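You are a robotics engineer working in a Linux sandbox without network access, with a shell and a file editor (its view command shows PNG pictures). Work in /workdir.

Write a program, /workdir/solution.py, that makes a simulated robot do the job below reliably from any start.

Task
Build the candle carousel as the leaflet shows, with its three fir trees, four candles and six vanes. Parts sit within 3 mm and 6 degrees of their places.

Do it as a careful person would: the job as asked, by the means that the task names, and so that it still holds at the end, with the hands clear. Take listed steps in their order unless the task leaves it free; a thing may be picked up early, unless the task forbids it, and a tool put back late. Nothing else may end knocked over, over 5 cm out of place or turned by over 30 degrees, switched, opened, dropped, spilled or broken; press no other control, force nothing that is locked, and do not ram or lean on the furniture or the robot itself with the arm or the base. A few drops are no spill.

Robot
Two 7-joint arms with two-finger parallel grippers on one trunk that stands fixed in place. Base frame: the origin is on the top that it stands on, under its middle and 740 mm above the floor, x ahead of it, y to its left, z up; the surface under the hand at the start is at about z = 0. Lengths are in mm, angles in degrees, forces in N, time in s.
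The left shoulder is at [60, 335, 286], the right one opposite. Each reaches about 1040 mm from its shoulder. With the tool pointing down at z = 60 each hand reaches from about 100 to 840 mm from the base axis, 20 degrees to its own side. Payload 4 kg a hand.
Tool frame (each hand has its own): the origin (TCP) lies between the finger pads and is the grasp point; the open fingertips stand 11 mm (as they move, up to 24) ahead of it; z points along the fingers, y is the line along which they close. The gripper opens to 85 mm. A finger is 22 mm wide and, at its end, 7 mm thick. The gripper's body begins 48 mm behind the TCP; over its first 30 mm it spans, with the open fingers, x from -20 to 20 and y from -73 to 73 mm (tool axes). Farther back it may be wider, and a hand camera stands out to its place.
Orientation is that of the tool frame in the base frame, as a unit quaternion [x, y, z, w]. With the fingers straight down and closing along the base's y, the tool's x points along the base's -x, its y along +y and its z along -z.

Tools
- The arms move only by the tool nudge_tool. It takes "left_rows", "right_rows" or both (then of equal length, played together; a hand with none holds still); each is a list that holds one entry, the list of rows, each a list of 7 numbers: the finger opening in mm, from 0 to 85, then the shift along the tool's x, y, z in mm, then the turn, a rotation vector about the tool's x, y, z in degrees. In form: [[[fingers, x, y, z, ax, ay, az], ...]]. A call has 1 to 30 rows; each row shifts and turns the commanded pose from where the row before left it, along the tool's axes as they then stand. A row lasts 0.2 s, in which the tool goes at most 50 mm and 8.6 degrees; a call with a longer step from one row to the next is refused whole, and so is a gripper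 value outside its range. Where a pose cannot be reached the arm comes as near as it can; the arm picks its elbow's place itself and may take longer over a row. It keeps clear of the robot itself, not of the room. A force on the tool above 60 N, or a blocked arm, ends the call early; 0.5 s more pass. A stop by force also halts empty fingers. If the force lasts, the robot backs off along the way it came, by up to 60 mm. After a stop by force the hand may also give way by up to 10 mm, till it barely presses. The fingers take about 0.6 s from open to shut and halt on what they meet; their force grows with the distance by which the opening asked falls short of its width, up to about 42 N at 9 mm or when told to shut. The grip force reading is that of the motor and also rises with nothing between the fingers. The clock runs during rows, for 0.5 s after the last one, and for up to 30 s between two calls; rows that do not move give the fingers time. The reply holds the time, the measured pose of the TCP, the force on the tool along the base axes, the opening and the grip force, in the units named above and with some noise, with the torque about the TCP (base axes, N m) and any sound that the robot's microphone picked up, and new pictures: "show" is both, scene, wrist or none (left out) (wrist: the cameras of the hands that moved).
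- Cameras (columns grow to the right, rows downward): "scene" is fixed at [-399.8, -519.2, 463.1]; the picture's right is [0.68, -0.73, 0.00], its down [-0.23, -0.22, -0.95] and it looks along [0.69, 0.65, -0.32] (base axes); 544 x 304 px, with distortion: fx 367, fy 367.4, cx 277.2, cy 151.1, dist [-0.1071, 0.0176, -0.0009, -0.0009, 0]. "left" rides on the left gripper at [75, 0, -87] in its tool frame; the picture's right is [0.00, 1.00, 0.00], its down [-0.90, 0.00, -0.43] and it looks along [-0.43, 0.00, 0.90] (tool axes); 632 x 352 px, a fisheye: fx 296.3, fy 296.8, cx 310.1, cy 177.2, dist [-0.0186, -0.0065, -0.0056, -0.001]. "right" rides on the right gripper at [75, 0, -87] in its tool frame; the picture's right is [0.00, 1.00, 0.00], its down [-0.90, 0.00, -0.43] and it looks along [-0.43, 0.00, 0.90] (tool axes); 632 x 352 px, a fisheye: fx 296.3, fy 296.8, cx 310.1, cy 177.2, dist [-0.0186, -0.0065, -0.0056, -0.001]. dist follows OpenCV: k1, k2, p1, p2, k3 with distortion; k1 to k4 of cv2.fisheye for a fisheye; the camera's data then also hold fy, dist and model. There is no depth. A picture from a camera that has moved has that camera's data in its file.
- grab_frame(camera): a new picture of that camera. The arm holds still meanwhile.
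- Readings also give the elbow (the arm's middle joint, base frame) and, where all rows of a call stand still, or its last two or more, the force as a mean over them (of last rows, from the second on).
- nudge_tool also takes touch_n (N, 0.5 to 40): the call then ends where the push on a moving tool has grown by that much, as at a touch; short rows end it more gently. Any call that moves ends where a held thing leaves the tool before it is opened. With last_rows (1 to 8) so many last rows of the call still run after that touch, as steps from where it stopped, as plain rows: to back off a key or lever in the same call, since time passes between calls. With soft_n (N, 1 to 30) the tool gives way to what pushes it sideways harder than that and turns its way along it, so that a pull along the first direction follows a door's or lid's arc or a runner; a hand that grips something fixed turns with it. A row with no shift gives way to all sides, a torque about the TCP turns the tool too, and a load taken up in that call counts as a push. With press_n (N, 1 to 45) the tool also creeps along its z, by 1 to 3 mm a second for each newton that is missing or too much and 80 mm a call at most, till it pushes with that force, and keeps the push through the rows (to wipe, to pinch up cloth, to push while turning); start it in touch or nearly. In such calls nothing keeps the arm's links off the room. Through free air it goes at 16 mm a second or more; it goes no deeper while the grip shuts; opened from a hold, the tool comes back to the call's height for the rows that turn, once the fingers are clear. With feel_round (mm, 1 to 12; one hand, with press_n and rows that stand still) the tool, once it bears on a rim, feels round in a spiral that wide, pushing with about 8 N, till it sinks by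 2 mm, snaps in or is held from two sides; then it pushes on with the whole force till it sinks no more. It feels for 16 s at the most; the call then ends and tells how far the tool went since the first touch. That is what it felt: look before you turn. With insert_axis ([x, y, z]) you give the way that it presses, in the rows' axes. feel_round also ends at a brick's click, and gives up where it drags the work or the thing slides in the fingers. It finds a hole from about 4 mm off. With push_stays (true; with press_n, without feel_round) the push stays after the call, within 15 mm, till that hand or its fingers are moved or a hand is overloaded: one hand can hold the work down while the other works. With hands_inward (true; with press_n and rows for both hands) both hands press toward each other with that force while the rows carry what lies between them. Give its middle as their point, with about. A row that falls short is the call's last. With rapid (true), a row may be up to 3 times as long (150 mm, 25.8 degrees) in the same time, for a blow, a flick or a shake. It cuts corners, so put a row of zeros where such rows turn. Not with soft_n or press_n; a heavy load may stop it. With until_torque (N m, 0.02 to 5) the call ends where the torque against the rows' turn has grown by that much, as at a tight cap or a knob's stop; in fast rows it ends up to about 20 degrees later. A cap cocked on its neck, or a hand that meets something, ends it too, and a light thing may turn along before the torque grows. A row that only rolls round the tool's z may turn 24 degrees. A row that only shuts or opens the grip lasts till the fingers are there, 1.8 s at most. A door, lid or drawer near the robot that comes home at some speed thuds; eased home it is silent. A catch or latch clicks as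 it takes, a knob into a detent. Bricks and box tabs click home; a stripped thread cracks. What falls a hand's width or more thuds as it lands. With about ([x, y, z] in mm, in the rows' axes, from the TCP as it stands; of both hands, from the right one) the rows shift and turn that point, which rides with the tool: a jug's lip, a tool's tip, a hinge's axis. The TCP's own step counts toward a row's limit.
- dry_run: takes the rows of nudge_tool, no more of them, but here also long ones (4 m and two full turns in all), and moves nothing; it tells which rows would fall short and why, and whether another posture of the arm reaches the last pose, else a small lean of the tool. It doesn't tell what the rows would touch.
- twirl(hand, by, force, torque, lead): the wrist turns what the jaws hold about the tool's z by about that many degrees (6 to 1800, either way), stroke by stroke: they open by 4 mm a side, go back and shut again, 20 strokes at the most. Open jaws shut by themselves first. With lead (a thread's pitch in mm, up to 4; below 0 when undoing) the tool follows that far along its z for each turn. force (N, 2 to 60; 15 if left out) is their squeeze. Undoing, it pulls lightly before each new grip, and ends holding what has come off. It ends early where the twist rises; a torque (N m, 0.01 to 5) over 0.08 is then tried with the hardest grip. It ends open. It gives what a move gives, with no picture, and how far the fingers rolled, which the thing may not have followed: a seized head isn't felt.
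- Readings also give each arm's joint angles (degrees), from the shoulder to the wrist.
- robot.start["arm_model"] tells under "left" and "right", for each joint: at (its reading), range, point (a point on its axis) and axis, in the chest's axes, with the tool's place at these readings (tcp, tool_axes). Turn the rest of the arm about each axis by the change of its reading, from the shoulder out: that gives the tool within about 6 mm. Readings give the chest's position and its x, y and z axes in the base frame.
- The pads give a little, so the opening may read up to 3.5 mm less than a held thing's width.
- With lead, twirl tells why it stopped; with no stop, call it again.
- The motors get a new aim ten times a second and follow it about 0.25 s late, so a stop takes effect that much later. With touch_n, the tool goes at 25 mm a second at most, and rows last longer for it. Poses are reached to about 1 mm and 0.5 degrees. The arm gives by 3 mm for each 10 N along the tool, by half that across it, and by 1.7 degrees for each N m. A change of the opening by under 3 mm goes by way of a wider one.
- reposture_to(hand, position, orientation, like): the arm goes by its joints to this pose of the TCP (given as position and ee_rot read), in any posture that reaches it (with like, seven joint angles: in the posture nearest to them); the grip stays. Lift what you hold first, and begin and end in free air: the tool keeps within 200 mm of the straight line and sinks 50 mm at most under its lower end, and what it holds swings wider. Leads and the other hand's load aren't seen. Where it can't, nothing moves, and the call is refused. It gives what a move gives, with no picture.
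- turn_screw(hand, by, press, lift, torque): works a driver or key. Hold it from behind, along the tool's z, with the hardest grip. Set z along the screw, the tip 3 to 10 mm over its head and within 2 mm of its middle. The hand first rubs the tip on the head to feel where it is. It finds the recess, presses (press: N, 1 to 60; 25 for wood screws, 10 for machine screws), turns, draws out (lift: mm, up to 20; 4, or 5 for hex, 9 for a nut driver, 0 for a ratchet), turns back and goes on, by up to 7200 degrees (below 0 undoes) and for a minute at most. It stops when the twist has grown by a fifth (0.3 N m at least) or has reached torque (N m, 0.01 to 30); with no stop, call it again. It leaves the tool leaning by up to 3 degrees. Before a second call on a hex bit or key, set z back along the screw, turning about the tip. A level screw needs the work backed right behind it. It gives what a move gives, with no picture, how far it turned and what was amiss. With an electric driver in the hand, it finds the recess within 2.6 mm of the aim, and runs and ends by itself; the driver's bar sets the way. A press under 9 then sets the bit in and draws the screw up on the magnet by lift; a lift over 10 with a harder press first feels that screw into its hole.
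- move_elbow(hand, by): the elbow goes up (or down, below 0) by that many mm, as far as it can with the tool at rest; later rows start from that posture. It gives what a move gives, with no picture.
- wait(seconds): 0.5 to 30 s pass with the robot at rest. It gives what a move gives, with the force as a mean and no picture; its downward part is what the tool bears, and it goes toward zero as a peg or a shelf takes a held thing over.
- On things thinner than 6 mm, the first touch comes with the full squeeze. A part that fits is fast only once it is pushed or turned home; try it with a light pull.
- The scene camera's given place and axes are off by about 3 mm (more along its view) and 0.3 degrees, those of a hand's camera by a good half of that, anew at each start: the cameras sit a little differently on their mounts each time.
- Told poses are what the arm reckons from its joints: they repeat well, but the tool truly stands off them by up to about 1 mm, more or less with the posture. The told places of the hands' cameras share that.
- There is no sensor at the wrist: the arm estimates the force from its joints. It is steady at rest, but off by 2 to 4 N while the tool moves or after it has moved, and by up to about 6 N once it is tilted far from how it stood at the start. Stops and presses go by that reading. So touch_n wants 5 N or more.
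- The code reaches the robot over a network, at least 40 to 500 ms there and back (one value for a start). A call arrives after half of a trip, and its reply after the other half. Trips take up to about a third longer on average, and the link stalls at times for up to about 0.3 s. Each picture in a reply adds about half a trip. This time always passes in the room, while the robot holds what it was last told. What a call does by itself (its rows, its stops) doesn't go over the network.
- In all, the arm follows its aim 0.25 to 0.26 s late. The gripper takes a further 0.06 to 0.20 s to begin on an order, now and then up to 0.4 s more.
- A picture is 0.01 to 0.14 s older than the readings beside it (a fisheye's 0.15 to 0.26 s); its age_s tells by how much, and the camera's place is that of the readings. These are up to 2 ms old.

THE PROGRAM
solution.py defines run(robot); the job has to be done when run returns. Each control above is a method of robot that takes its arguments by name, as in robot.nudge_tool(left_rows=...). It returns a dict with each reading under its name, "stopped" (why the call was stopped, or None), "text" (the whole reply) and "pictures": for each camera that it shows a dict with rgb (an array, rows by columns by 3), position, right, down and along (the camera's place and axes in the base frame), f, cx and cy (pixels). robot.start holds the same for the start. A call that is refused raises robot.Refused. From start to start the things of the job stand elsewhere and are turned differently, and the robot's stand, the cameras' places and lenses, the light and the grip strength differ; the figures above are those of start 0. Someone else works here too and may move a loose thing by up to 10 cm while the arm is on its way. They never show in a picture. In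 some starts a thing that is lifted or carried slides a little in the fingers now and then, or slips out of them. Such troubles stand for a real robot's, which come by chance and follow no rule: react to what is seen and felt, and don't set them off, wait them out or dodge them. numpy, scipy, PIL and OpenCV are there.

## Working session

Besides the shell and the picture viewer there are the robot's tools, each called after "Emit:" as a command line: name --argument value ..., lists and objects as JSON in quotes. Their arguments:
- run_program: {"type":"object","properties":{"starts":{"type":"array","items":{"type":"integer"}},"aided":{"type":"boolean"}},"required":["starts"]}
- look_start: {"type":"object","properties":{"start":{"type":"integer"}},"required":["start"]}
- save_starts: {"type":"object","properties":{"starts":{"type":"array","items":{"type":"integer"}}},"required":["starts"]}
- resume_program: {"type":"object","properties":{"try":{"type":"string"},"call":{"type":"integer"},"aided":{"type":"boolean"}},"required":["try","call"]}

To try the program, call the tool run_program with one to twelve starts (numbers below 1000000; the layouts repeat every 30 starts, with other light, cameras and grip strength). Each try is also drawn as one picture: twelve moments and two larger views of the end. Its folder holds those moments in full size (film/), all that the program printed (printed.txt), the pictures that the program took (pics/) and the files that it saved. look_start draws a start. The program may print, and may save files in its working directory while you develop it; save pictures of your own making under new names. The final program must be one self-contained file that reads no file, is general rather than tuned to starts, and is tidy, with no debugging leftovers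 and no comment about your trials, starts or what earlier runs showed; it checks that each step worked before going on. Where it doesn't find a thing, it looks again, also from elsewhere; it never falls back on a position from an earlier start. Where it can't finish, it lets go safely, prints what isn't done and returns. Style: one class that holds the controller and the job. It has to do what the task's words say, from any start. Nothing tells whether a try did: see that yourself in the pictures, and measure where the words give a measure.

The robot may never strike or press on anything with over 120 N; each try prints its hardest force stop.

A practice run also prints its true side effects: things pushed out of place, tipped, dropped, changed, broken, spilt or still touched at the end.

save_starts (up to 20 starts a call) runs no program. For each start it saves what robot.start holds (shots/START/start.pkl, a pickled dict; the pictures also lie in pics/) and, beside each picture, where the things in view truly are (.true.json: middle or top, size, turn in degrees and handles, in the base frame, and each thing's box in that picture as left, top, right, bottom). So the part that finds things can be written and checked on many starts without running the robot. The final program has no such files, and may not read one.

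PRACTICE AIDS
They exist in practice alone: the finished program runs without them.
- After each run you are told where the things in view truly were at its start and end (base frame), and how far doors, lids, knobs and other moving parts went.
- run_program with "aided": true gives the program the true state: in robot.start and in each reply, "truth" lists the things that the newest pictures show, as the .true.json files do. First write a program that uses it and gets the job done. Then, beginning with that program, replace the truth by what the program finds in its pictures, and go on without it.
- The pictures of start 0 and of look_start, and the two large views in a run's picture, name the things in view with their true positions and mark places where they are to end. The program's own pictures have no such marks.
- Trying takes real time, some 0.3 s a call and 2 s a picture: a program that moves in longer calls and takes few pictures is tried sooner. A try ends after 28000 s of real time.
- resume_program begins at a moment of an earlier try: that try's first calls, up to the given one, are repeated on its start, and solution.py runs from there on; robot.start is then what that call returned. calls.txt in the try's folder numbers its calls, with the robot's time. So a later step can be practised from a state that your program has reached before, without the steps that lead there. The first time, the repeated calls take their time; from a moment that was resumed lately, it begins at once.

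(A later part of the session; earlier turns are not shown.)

```bash
cd /workdir && wc -l src/* && grep -n "def " src/i_job.py src/e_find.py && python3 st.py 031 | head -80
```

```text
  205 src/a_geom.py
   62 src/b_parts.py
  117 src/c_vision.py
  110 src/d_view.py
  215 src/e_find.py
   73 src/f_room.py
  116 src/g_arm.py
  102 src/h_steps.py
  831 src/i_job.py
 1831 total
src/i_job.py:13:    def __init__(self, robot):
src/i_job.py:29:    def tool(self, hand):
src/i_job.py:32:    def joints(self, hand):
src/i_job.py:35:    def gap(self, hand):
src/i_job.py:38:    def command(self, hand, goal, control, **arguments):
src/i_job.py:61:    def follow(self, hand, poses, **options):
src/i_job.py:71:    def glide(self, hand, goal, stride=30, **options):
src/i_job.py:79:    def fingers(self, hand, opening):
src/i_job.py:84:    def narrow(self, hand, opening):
src/i_job.py:87:    def look(self, hand):
src/i_job.py:97:    def set_walls(self, back, side):
src/i_job.py:101:    def others(self, *things):
src/i_job.py:104:    def resting(self, skip=None):
src/i_job.py:107:    def clearances(self, balls, skip=None):
src/i_job.py:117:    def can_shift(self, balls, way):
src/i_job.py:121:    def body(self, hand, joints):
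src/i_job.py:127:    def stance(self, hand, tool, gaps, way=np.zeros(3), rise=0, skip=None, margin=1.5):
src/i_job.py:147:    def effort(self, stance, thing=None):
src/i_job.py:154:    def exits(hand, stop):
src/i_job.py:168:    def route(self, hand, goal, margin=35):
src/i_job.py:172:        def room(first, second):
src/i_job.py:185:    def swing(self, hand, start, stop):
src/i_job.py:195:    def travel(self, hand, goal, detours=True):
src/i_job.py:208:    def park(self, hand):
src/i_job.py:213:    def approach(self, stance):
src/i_job.py:220:    def withdraw(self, hand):
src/i_job.py:227:    def overlook(self, x, y, height=420):
src/i_job.py:244:    def look_around(self, pose):
src/i_job.py:251:    def look_along(self):
src/i_job.py:256:    def survey(self):
src/i_job.py:279:    def table_places(self):
src/i_job.py:282:    def places_near(self, thing):
src/i_job.py:286:    def all_of(self, kind):
src/i_job.py:289:    def seated(self):
src/i_job.py:292:    def carried_by(self, thing):
src/i_job.py:295:    def move(self, thing, pose):
src/i_job.py:301:    def lose(self, thing):
src/i_job.py:308:    def miss(self, kind):
src/i_job.py:311:    def settle_carousel(self, base, views):
src/i_job.py:319:    def locate(self, thing, views, turns=True):
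src/i_job.py:341:    def check(self, thing, views):
src/i_job.py:354:    def matches(self, thing, views):
src/i_job.py:357:    def review(self, things, views):
src/i_job.py:369:    def in_a_seat(self, kind, views):
src/i_job.py:378:    def seek(self):
src/i_job.py:396:    def inspect(self):
src/i_job.py:401:    def measure_grip(self, hand, view):
src/i_job.py:410:        def refit(slide, slack=(3, 0.7, 3, 1, 5, 1), reaches=(14, 10, 6, 4, 2, 2)):
src/i_job.py:413:        def evidence(result):
src/i_job.py:430:    def free_seats(self, step):
src/i_job.py:436:    def placings(self, step, hand, grip):
src/i_job.py:450:    def outlook(self, step, hand, grip):
src/i_job.py:461:    def pickings(self, step, thing, hand, grip):
src/i_job.py:480:    def choose_pick(self, step, thing):
src/i_job.py:494:    def take(self, hand, thing, grip, tool, way):
src/i_job.py:509:    def let_go(self, hand, play=10):
src/i_job.py:513:    def ways_into_the_open(self, thing):
src/i_job.py:517:        def room(moved):
src/i_job.py:526:    def shove(self, thing):
src/i_job.py:546:    def draw_out(self, hand, rack, before):
src/i_job.py:563:    def pick(self, step):
src/i_job.py:595:    def meeting_poses(self, model, left, right):
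src/i_job.py:614:    def meeting(self, giver, grip, pose):
src/i_job.py:635:    def hand_over(self, step, giver):
src/i_job.py:670:    def free_spots(self, radius, near):
src/i_job.py:675:    def put_on_table(self, stance):
src/i_job.py:686:    def set_down(self, step, hand):
src/i_job.py:699:    def lay_down(self, hand):
src/i_job.py:714:    def let_down(self, hand):
src/i_job.py:722:    def lower_into(self, hand, goal, depth):
src/i_job.py:724:        def height():
src/i_job.py:745:    def put_in(self, step, stance):
src/i_job.py:768:    def bring(self, hand):
src/i_job.py:783:    def still_out(self, step):
src/i_job.py:786:    def advance(self):
src/i_job.py:803:    def try_to(self, action, *arguments):
src/i_job.py:814:    def build(self):
src/i_job.py:830:def run(robot):
src/e_find.py:7:def silhouette(view, model, pose):
src/e_find.py:14:def new_thing(kind, pose, merit, seat=None):
src/e_find.py:18:def floor_of(thing):
src/e_find.py:24:def stands_in(thing, rack):
src/e_find.py:29:def between_pads(tool, model, pose):
src/e_find.py:34:def solids_of(things):
src/e_find.py:38:def unexplained(view, things):
src/e_find.py:47:def likeness(views, frees, kind, pose):
src/e_find.py:60:def colour_matches(views, kind, pose, others):
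src/e_find.py:67:def spin(pose, angle):
src/e_find.py:71:def is_upright(pose):
src/e_find.py:75:def hole_turn(views, kind, pose, others, riders):
src/e_find.py:92:def settle(views, kind, pose, others, slack, reach, riders=()):
src/e_find.py:105:def settle_loose(views, kind, pose, things):
src/e_find.py:111:def settle_seated(views, kind, pose, others, turns=True, riders=()):
src/e_find.py:118:def with_lean(views, kind, pose, others):
src/e_find.py:127:def first_guesses(views, frees, kind, rest, places, count):
src/e_find.py:159:def darkest_ring(views, places):
src/e_find.py:161:    def dark(radius, height):
src/e_find.py:168:def buried(model, pose, things):
src/e_find.py:177:def search(views, kind, rests, places, known, count, slack=LEVEL):
src/e_find.py:195:def on_top(places, things):
src/e_find.py:207:def search_fallen(views, kind, places, known):
== 031_start4021
  97 SEEK got 0.61 [ 436.2 -207.3 22.1] [ -54.9 79. -180. ] cpu 3
  109 grip tree 0.85 [-8.7 -0.5 11.4] [  0.5 -16.7  -0.4]
  114 grip tree 0.86 [-5.6  0.4  7.3] [ -0.6 -10.2   0.3]
  147 SEEK got 0.53 [530.1 -89.7 21.9] [-98.9 79. 180. ] cpu 3
  272 !! Setback: the right hand did not get hold of the socket
  284 SEEK got 0.56 [ 678.2 -375.1 -0.5] [ 0. -0. -0.] cpu 4
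  c290 581s r rep [ 678.2 -375.1 110.5] err [-0. 0.3 -0.6] F [-0.3 1.2 0.5] gap 48.4 !!arm 9
  c292 582s r gl [ 676.8 -377.3 110.9] err [ 0.4 -0. -0.1] F [-0.9 1. 0. ] gap 48.4 !!arm 11
  c293 586s r gl {'touch_n': 9} [ 676.8 -377.3 40.9] err [-0.1 -0.2 -1.2] F [-0.6 1.1 0.3] gap 48.4 !!arm 11
  c294 588s r gl [ 676.8 -377.3 40.9] err [ 0.1 -0.3 -0.6] F [-0.8 0. -0.7] gap 27.6 !!arm 11
  c295 589s r gl [ 676.8 -377.3 110.9] err [ 0.4 0.3 -0.1] F [ 0.4 0.8 -0.2] gap 27.6 !!arm 11
  442 SEEK got 0.82 [468.8 218.3 1.5] [14.3 0. 0. ] cpu 33
  462 locate hub 0.94 [ 0.3 -0.7 -0.4] [ 0. -0.  6.]
  830 !! inspected: least 0.59 turntable, highest 2.6 tree vanes [182.8 184.5 182.5 184. 182.6 183.1]
  832 !! The carousel is built.
  END 1625 s sim, 2101 s real, 832 calls | in 20 meet 13 setd 0 ref 0 vane@696:-1.1/9
== 031_start4053
  110 locate tree 0.36 [-1.2  0.1  0.1] [ 0. -0.  0.]
  358 grip hub 0.86 [-0.5  0.1  5. ] [-0.1 -0.4 -0.2]
  693 !! inspected: least 0.48 tree, highest 1.7 socket vanes [182.1 183. 182.7 182.7 182.9 183.7]
  696 !! The carousel is built.
  END 1292 s sim, 1677 s real, 696 calls | in 20 meet 10 setd 0 ref 0 tree@75:-1.0/9 tree@102:-0.3/9 candle@273:-3.0/3 vane@480:-1.6/9 vane@568:-1.4/9
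== 031_start4085
  41 !! Setback: the left hand did not get hold of the turntable
  64 SEEK got 0.82 [553.4 46.8 0. ] [-30.9 0. -0. ] cpu 26
  253 locate socket 0.33 [-0.1 -0.6  1.2] [-0.  0. -0.]
  704 !! inspected: least 0.51 vane, highest 1.6 socket vanes [183.2 183.1 181.9 181.4 182.3 182.6]
  707 !! The carousel is built.
  END 1401 s sim, 1728 s real, 707 calls | in 20 meet 10 setd 0 ref 0
== 031_start4116
  359 SEEK got 0.80 [497.6 564. 1.7] [ 3.9 -0. 0. ] cpu 27
  399 grip vane 0.82 [3.5 0.1 1.7] [-0.  -9.9  0.2]
  411 grip vane 0.84 [ 2.1  0.7 -6. ] [ 0.3 -9.2 -0.4]
  672 !! inspected: least 0.59 vane, highest 1.4 socket vanes [181.2 181.6 181.2 181.5 182.4 182.1]
  675 !! The carousel is built.
  END 1295 s sim, 1634 s real, 675 calls | in 20 meet 8 setd 0 ref 0 vane@485:-1.3/9
== 031_start4148
  44 grip turntable 0.81 [ 2.1 -0.1  2.9] [ 0.7 -0.8  0.6]
  480 grip vane 0.69 [-2.3  0.4  2.8] [-0.4 -1.8 -0.3]
  c502 908s l gl {'touch_n': 9} [198. 297. 30.6] err [ 0.2 -0.1 0. ] F [-0.8 0.3 1.8] gap 22.9 !!arm 13
  c503 909s l gl [198. 297. 30.6] err [0.4 0.1 0.1] F [0.7 0.3 3.1] gap 13.2 !!arm 13
  760 !! inspected: least 0.59 candle, highest 2.8 socket vanes [182.7 182.3 182.2 183.7 183.1 183.1]
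  762 !! The carousel is built.
  END 1443 s sim, 1944 s real, 762 calls | in 20 meet 12 setd 0 ref 0 tree@78:-0.2/9 candle@315:-2.6/3 vane@657:-1.3/9
== 031_start4179
  c1 1s l gl [371. 272.2 385. ] err [ 0. 0.5 -0.1] F [ 0.8 0.2 -1.6] gap 85.2 !!arm -113
  c6 16s l rep [356. 308.7 426.3] err [ 0. -0.6 -0.4] F [ 0.5 -0.2 -0.6] gap 85.2 !!arm -94
  c7 19s l rep [343.5 316.8 454.7] err [ 0.2 0.1 -0.1] F [ 0.8 -0.8 -0.3] gap 85.2 !!arm -44
  c8 22s l rep [341.8 316.3 461.7] err [-0.4 0.1 -0.1] F [ 0.6 -1.6 -0.5] gap 85.2 !!arm 9
  155 !! Setback: the left hand did not get hold of the socket
  171 SEEK got 0.85 [378.6 246.8 -0.2] [-0. -0. 0.] cpu 7
  383 locate hub 0.86 [-0.9  1.   0.2] [ 0.  -0.   5.8]
  441 SEEK got 0.60 [443.9 28.8 25.9] [158.6 -17.2 145.8] cpu 19
  727 !! inspected: least 0.51 candle, highest 1.3 socket vanes [183.3 182.9 182.3 183.3 183. 182.9]
  729 !! The carousel is built.
  END 1462 s sim, 1786 s real, 729 calls | in 20 meet 9 setd 0 ref 0 vane@500:-1.3/9 vane@703:-0.4/9
== 031_start4210
  c178 342s r rep [ 683.5 -326.8 110.1] err [-0.2 0. -0.5] F [-0.4 -0.6 -0.6] gap 39.7 !!arm 9
  c179 343s r gl [ 683.5 -326.8 110.1] err [-0.3 0. -0.2] F [ 0.3 0.5 -0.3] gap 48.3 !!arm 12
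  c181 345s r gl [ 681.2 -327. 110.6] err [-0.2 -0.1 0.6] F [-0.7 0.9 0. ] gap 48.3 !!arm 14
  c182 349s r gl {'touch_n': 9} [ 681.2 -327. 40.6] err [-0. -0.3 -0.9] F [-1.8 1. 0.4] gap 48.3 !!arm 14
  c183 350s r gl [ 681.2 -327. 40.6] err [ 0.1 -0.3 -0.7] F [-1.4 0.9 0.4] gap 27.5 !!arm 14
  c184 351s r gl [ 681.2 -327. 110.6] err [-0.2 -0.4 -1.3] F [-1.4 0.8 -2.8] gap 27.5 !!arm 12
  198 locate socket 0.39 [ 0.1 -0.5  0.7] [ 0. -0. -0.]
  357 locate hub 0.85 [ 0.3 -0.6 -0.1] [0.  0.  8.6]
  636 !! SHOVE vane [338.1 257.4 15.2] [90. 3. 0.] True cpu 8
  653 locate vane rack 0.76 [-29.4  16.5  -2.7] [-0.  -0.  35.8]
  653 SEEK got 0.83 [295.3 269.8 15.5] [128.3 3. -0. ] cpu 19
  703 !! inspected: least 0.54 candle, highest 2.5 socket vanes [183.3 183.8 183. 184.2 183.7 183.3]
  705 !! The carousel is built.
  END 1334 s sim, 1673 s real, 705 calls | in 20 meet 9 setd 0 ref 0
== 031_start4244
  179 !! Setback: the right hand did not get hold of the socket
  194 SEEK got 0.79 [ 416.4 -363.1 -0.6] [-0. 0. -0.] cpu 5
  370 locate hub 0.94 [ 0.  -1.4  0.1] [ 0.  -0.   6.9]
  550 grip vane 0.88 [ 0.3 -0.4 -1.4] [-5.1 -2.4  0.1]
  738 !! inspected: least 0.50 tree, highest 1.4 socket vanes [182.6 181. 181.2 181.4 181.6 182.3]
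  740 !! The carousel is built.
  END 1368 s sim, 1771 s real, 740 calls | in 20 meet 10 setd 0 ref 0 vane@429:-0.2/9
```

```bash
cd /workdir && cat src/e_find.py
```

```text
# ---------------------------------------------------------------- finding things

LEVEL, LEANING = (6, 6, 0.7, 0, 0, 10), (6, 6, 6, 10, 10, 10)
LEAST_MERIT, FAIR_MERIT = 0.2, 0.35


def silhouette(view, model, pose):
    mask = np.zeros(view.usable.shape, np.uint8)
    if between(unit(carry(pose, model.middle) - view.eye), view.axes[:, 2]) > 75:
        return mask
    return fill(view, mask, [carry(pose, solid.corners) for solid in model.solids])


def new_thing(kind, pose, merit, seat=None):
    return Record(kind=kind, pose=pose, merit=merit, seat=seat, failures=[])


def floor_of(thing):
    """The height of what the thing rests on."""
    height = carry(thing.pose, thing.kind.model.cloud)[:, 2].min()
    return height if height > 2.5 else 0


def stands_in(thing, rack):
    foot = carry(inverse(rack.pose), thing.pose[:3, 3])
    return clearance(as_balls([foot], 0), rack.kind.model.solids[0]) < -3


def between_pads(tool, model, pose):
    pads = carry_balls(inverse(pose) @ tool, as_balls(grid((-7.5, 7.5), (0, 0), (-9, 21), 3), 0))
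    return any(clearance(pads, solid) < 0 for solid in model.solids)


def solids_of(things):
    return [(thing.kind.model, thing.pose) for thing in things]


def unexplained(view, things):
    """The usable pixels, less those that show one of the things."""
    free = view.usable > 0
    for thing in things:
        outline = cv2.dilate(silhouette(view, thing.kind.model, thing.pose), np.ones((5, 5), np.uint8))
        free &= (outline == 0) | (view.colours & thing.kind.colour == 0)
    return free


def likeness(views, frees, kind, pose):
    """From 0 to 1: how well the patches of the kind's colour match its outline at this pose."""
    coloured, areas = np.zeros(2), np.array([30.0, 10.0])
    for view, free in zip(views, frees):
        outline = silhouette(view, kind.model, pose)
        around = cv2.dilate(outline, np.ones((11, 11), np.uint8)) > cv2.dilate(outline, np.ones((5, 5), np.uint8))
        for number, region in enumerate((outline > 0, around)):
            coloured[number] += np.count_nonzero(view.colours[region & free] & kind.colour)
            areas[number] += 0.8 * np.count_nonzero(free[region]) + 0.2 * np.count_nonzero(view.usable[region])
    inside, outside = coloured / areas
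    return inside * (1 - outside) ** 2


def colour_matches(views, kind, pose, others):
    """For each of the kind's inner points that is in sight at this pose: whether the view has its colour there."""
    points = carry(pose, kind.model.inner)
    shown = [sample(view.colours, project(view, points), False)[in_sight(view, points, others)] for view in views]
    return np.concatenate(shown) & kind.colour > 0


def spin(pose, angle):
    return pose @ turn("z", angle)


def is_upright(pose):
    return pose[2, 2] > 0.98


def hole_turn(views, kind, pose, others, riders):
    """Turns a disc about its axis to where the pictures show the rims of its holes, and the parts that ride in them."""
    rims = kind.model.edges[kind.model.is_hole]
    angles = np.arange(-kind.symmetry / 2, kind.symmetry / 2, 120 / length(rims[:, :2]).max())
    merits = -np.abs(angles) / 5
    points = np.vstack([carry(spin(pose, angle), rims[:, :3]) for angle in angles])
    directions = np.vstack([rims[:, 3:6] @ spin(pose, angle)[:3, :3].T for angle in angles])
    for view in views:
        _, offsets, contrast = find_edges(view, points, directions, 3)
        evidence = np.minimum(contrast, 4) * np.exp(-offsets ** 2 / 4) - 1
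        merits += (evidence * in_sight(view, points, others)).reshape(len(angles), -1).sum(1)
    for rider, (number, angle) in product(riders, enumerate(angles)):
        matches = colour_matches(views, rider.kind, spin(pose, angle) @ rider.seat.pose, [])
        merits[number] += (matches - 0.5).sum()
    return spin(pose, angles[merits.argmax()])


def settle(views, kind, pose, others, slack, reach, riders=()):
    """Fits a thing that rests somewhere near this pose; returns the pose and the support of its edges."""
    reaches, starts = (reach, reach, 4, 2, 2), [pose]
    if is_upright(pose) and kind.symmetry < 180:
        pose, support = fit(views, kind.model, pose, (*slack[:5], 0), others, reaches=reaches)
        if not (kind.symmetry and slack[5]):
            return pose, support
        reaches, starts = (3, 2), [hole_turn(views, kind, pose, others, riders)]
    elif kind is CANDLE:
        starts.append(pose @ shift(*2 * kind.model.middle) @ turn("x", 180))
    return best_fit(fit(views, kind.model, start, slack, others, reaches=reaches) for start in starts)


def settle_loose(views, kind, pose, things):
    """Fits a thing that rests among these others; returns the pose and its merit."""
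    pose, support = settle(views, kind, pose, solids_of(things), LEVEL, 12)
    return pose, support * likeness(views, [unexplained(view, things) for view in views], kind, pose)


def settle_seated(views, kind, pose, others, turns=True, riders=()):
    """Fits a part of the carousel, with or without its turn about its axis; returns the pose and its merit."""
    pose, support = settle(views, kind, pose, others, (2, 2, 1, 0, 0, 3 * turns), 8, riders)
    matches = colour_matches(views, kind, pose, others)
    return pose, (support + (matches.sum() + 0.5) / (len(matches) + 1)) ** 2 / 4


def with_lean(views, kind, pose, others):
    """The pose, leaning if the pictures bear that out far better."""
    _, upright = fit(views, kind.model, pose, (2, 2, 2, 2, 2, 3), others)
    starts = [spin(pose, angle) @ turn("x", 20) @ turn("z", -angle) for angle in range(0, 360, 60)]
    leaning, support = best_fit(fit(views, kind.model, start, LEANING, others, reaches=(8, 6, 4, 2, 2))
                                for start in starts)
    return leaning if support > upright + 0.22 else pose


def first_guesses(views, frees, kind, rest, places, count):
    """The places and turns at which most of the kind's inner points fall on its colour, and few around it."""
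    model = kind.model
    rest = shift(*-carry(rest, model.middle)[:2]) @ rest
    signs = [cv2.GaussianBlur(np.where(free, view.colours & kind.colour > 0, 0.25).astype(np.float32), (0, 0), 1.5)
             for view, free in zip(views, frees)]
    middles = [project(view, places + carry(rest, model.middle)) for view in views]
    seen = np.array([sample(view.usable, pixels, False) for view, pixels in zip(views, middles)])
    weights = seen / np.array([length(places - view.eye) ** 2 for view in views])
    weights /= weights.sum(0) + 1e-12
    likely = sum(weight * sample(cv2.dilate(sign, np.ones((7, 7), np.uint8)), pixels)
                 for weight, sign, pixels in zip(weights, signs, middles)) > 0.5
    places, weights = places[likely], weights[:, likely]
    is_round = abs(rest[2, 2]) > 0.98 and kind.symmetry < 180
    poses = [turn("z", angle) @ rest for angle in ([0] if is_round else range(0, 360, 10))]
    outward = spokes(12) @ rest[:3, :3]
    probes = np.vstack([model.inner, model.cloud[(model.cloud @ outward.T).argmax(0)] + 9 * outward])
    worth = np.repeat([1 / len(model.inner), -0.6 / len(outward)], [len(model.inner), len(outward)])
    merits = np.zeros((len(places), len(poses)))
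    for (view, sign, weight), (number, pose) in product(zip(views, signs, weights), enumerate(poses)):
        counts = weight > 0
        pixels = project(view, places[counts, None] + carry(pose, probes))
        merits[counts, number] += weight[counts] * (sample(sign, pixels) @ worth)
    guesses = []
    while len(guesses) < count and merits.size and merits.max() > 0.3:
        place, number = np.unravel_index(merits.argmax(), merits.shape)
        guesses.append(shift(*places[place]) @ poses[number])
        alike = np.abs(wrap((np.arange(len(poses)) - number) * 10)) < 90
        merits[np.ix_(length(places - places[place]) < 0.5 * model.radius, alike)] = 0
    return guesses


def darkest_ring(views, places):
    """The place for the base at which it is darkest just inside its rim, and lightest just outside."""
    def dark(radius, height):
        ring = places[:, None] + spokes(36) * radius + UP * height
        return sum(sample((view.colours == DARK) * view.usable, project(view, ring), False).mean(1) for view in views)

    return places[np.argmax(dark(111, 28) - dark(123, 15))]


def buried(model, pose, things):
    """Whether the model would lie deeper in one of the things than any hole lets it."""
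    for thing in things:
        points = carry(inverse(thing.pose) @ pose, model.inner)
        if any((points @ solid.normals.T < solid.offsets).all(1).mean() > 0.38 for solid in thing.kind.model.solids):
            return True
    return False


def search(views, kind, rests, places, known, count, slack=LEVEL):
    """Finds up to so many things of a kind, apart from the known ones, that rest in these ways on these places."""
    frees = [unexplained(view, known) for view in views]
    guesses = [pose for rest in rests for pose in first_guesses(views, frees, kind, rest, places, 4 * count + 12)
               if not buried(kind.model, pose, known) and likeness(views, frees, kind, pose) > 0.25]
    fits = [settle(views, kind, pose, solids_of(known), slack, reach)
            for pose in guesses for reach in ((6, 12, 20) if kind.count == 1 else (6,))]
    candidates = [(pose, support) for pose, support in fits if carry(pose, kind.model.cloud)[:, 2].min() > -5]
    found = []
    while candidates and len(found) < count:
        merits = [support * likeness(views, frees, kind, pose) for pose, support in candidates]
        if max(merits) < LEAST_MERIT:
            break
        found.append(new_thing(kind, candidates.pop(np.argmax(merits))[0], max(merits)))
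        frees = [free & unexplained(view, found[-1:]) for view, free in zip(views, frees)]
    return found


def on_top(places, things):
    """Those of the places on the table that a wide thing covers, raised to its top."""
    tops = [places[:0]]
    for thing in things:
        body = thing.kind.model.solids[0]
        raised = places + UP * carry(thing.pose, body.corners)[:, 2].max()
        covered = (carry(inverse(thing.pose), raised - UP) @ body.normals.T < body.offsets).all(1)
        if np.ptp(body.corners[:, 1]) > 40:
            tops.append(raised[covered])
    return np.vstack(tops)


def search_fallen(views, kind, places, known):
    """The best thing of a kind that lies level on the table or on another thing, and the best that leans."""
    places, rests = np.vstack([places, on_top(places, known)]), kind.usual + kind.fallen
    level, leaning = (search(views, kind, rests, places, known, 1, slack) for slack in (LEVEL, LEANING))
    for thing in leaning:
        thing.merit *= 0.88 - min(between(thing.pose[2, :3], rest[2, :3]) for rest in rests) / 150
    return level + leaning
```

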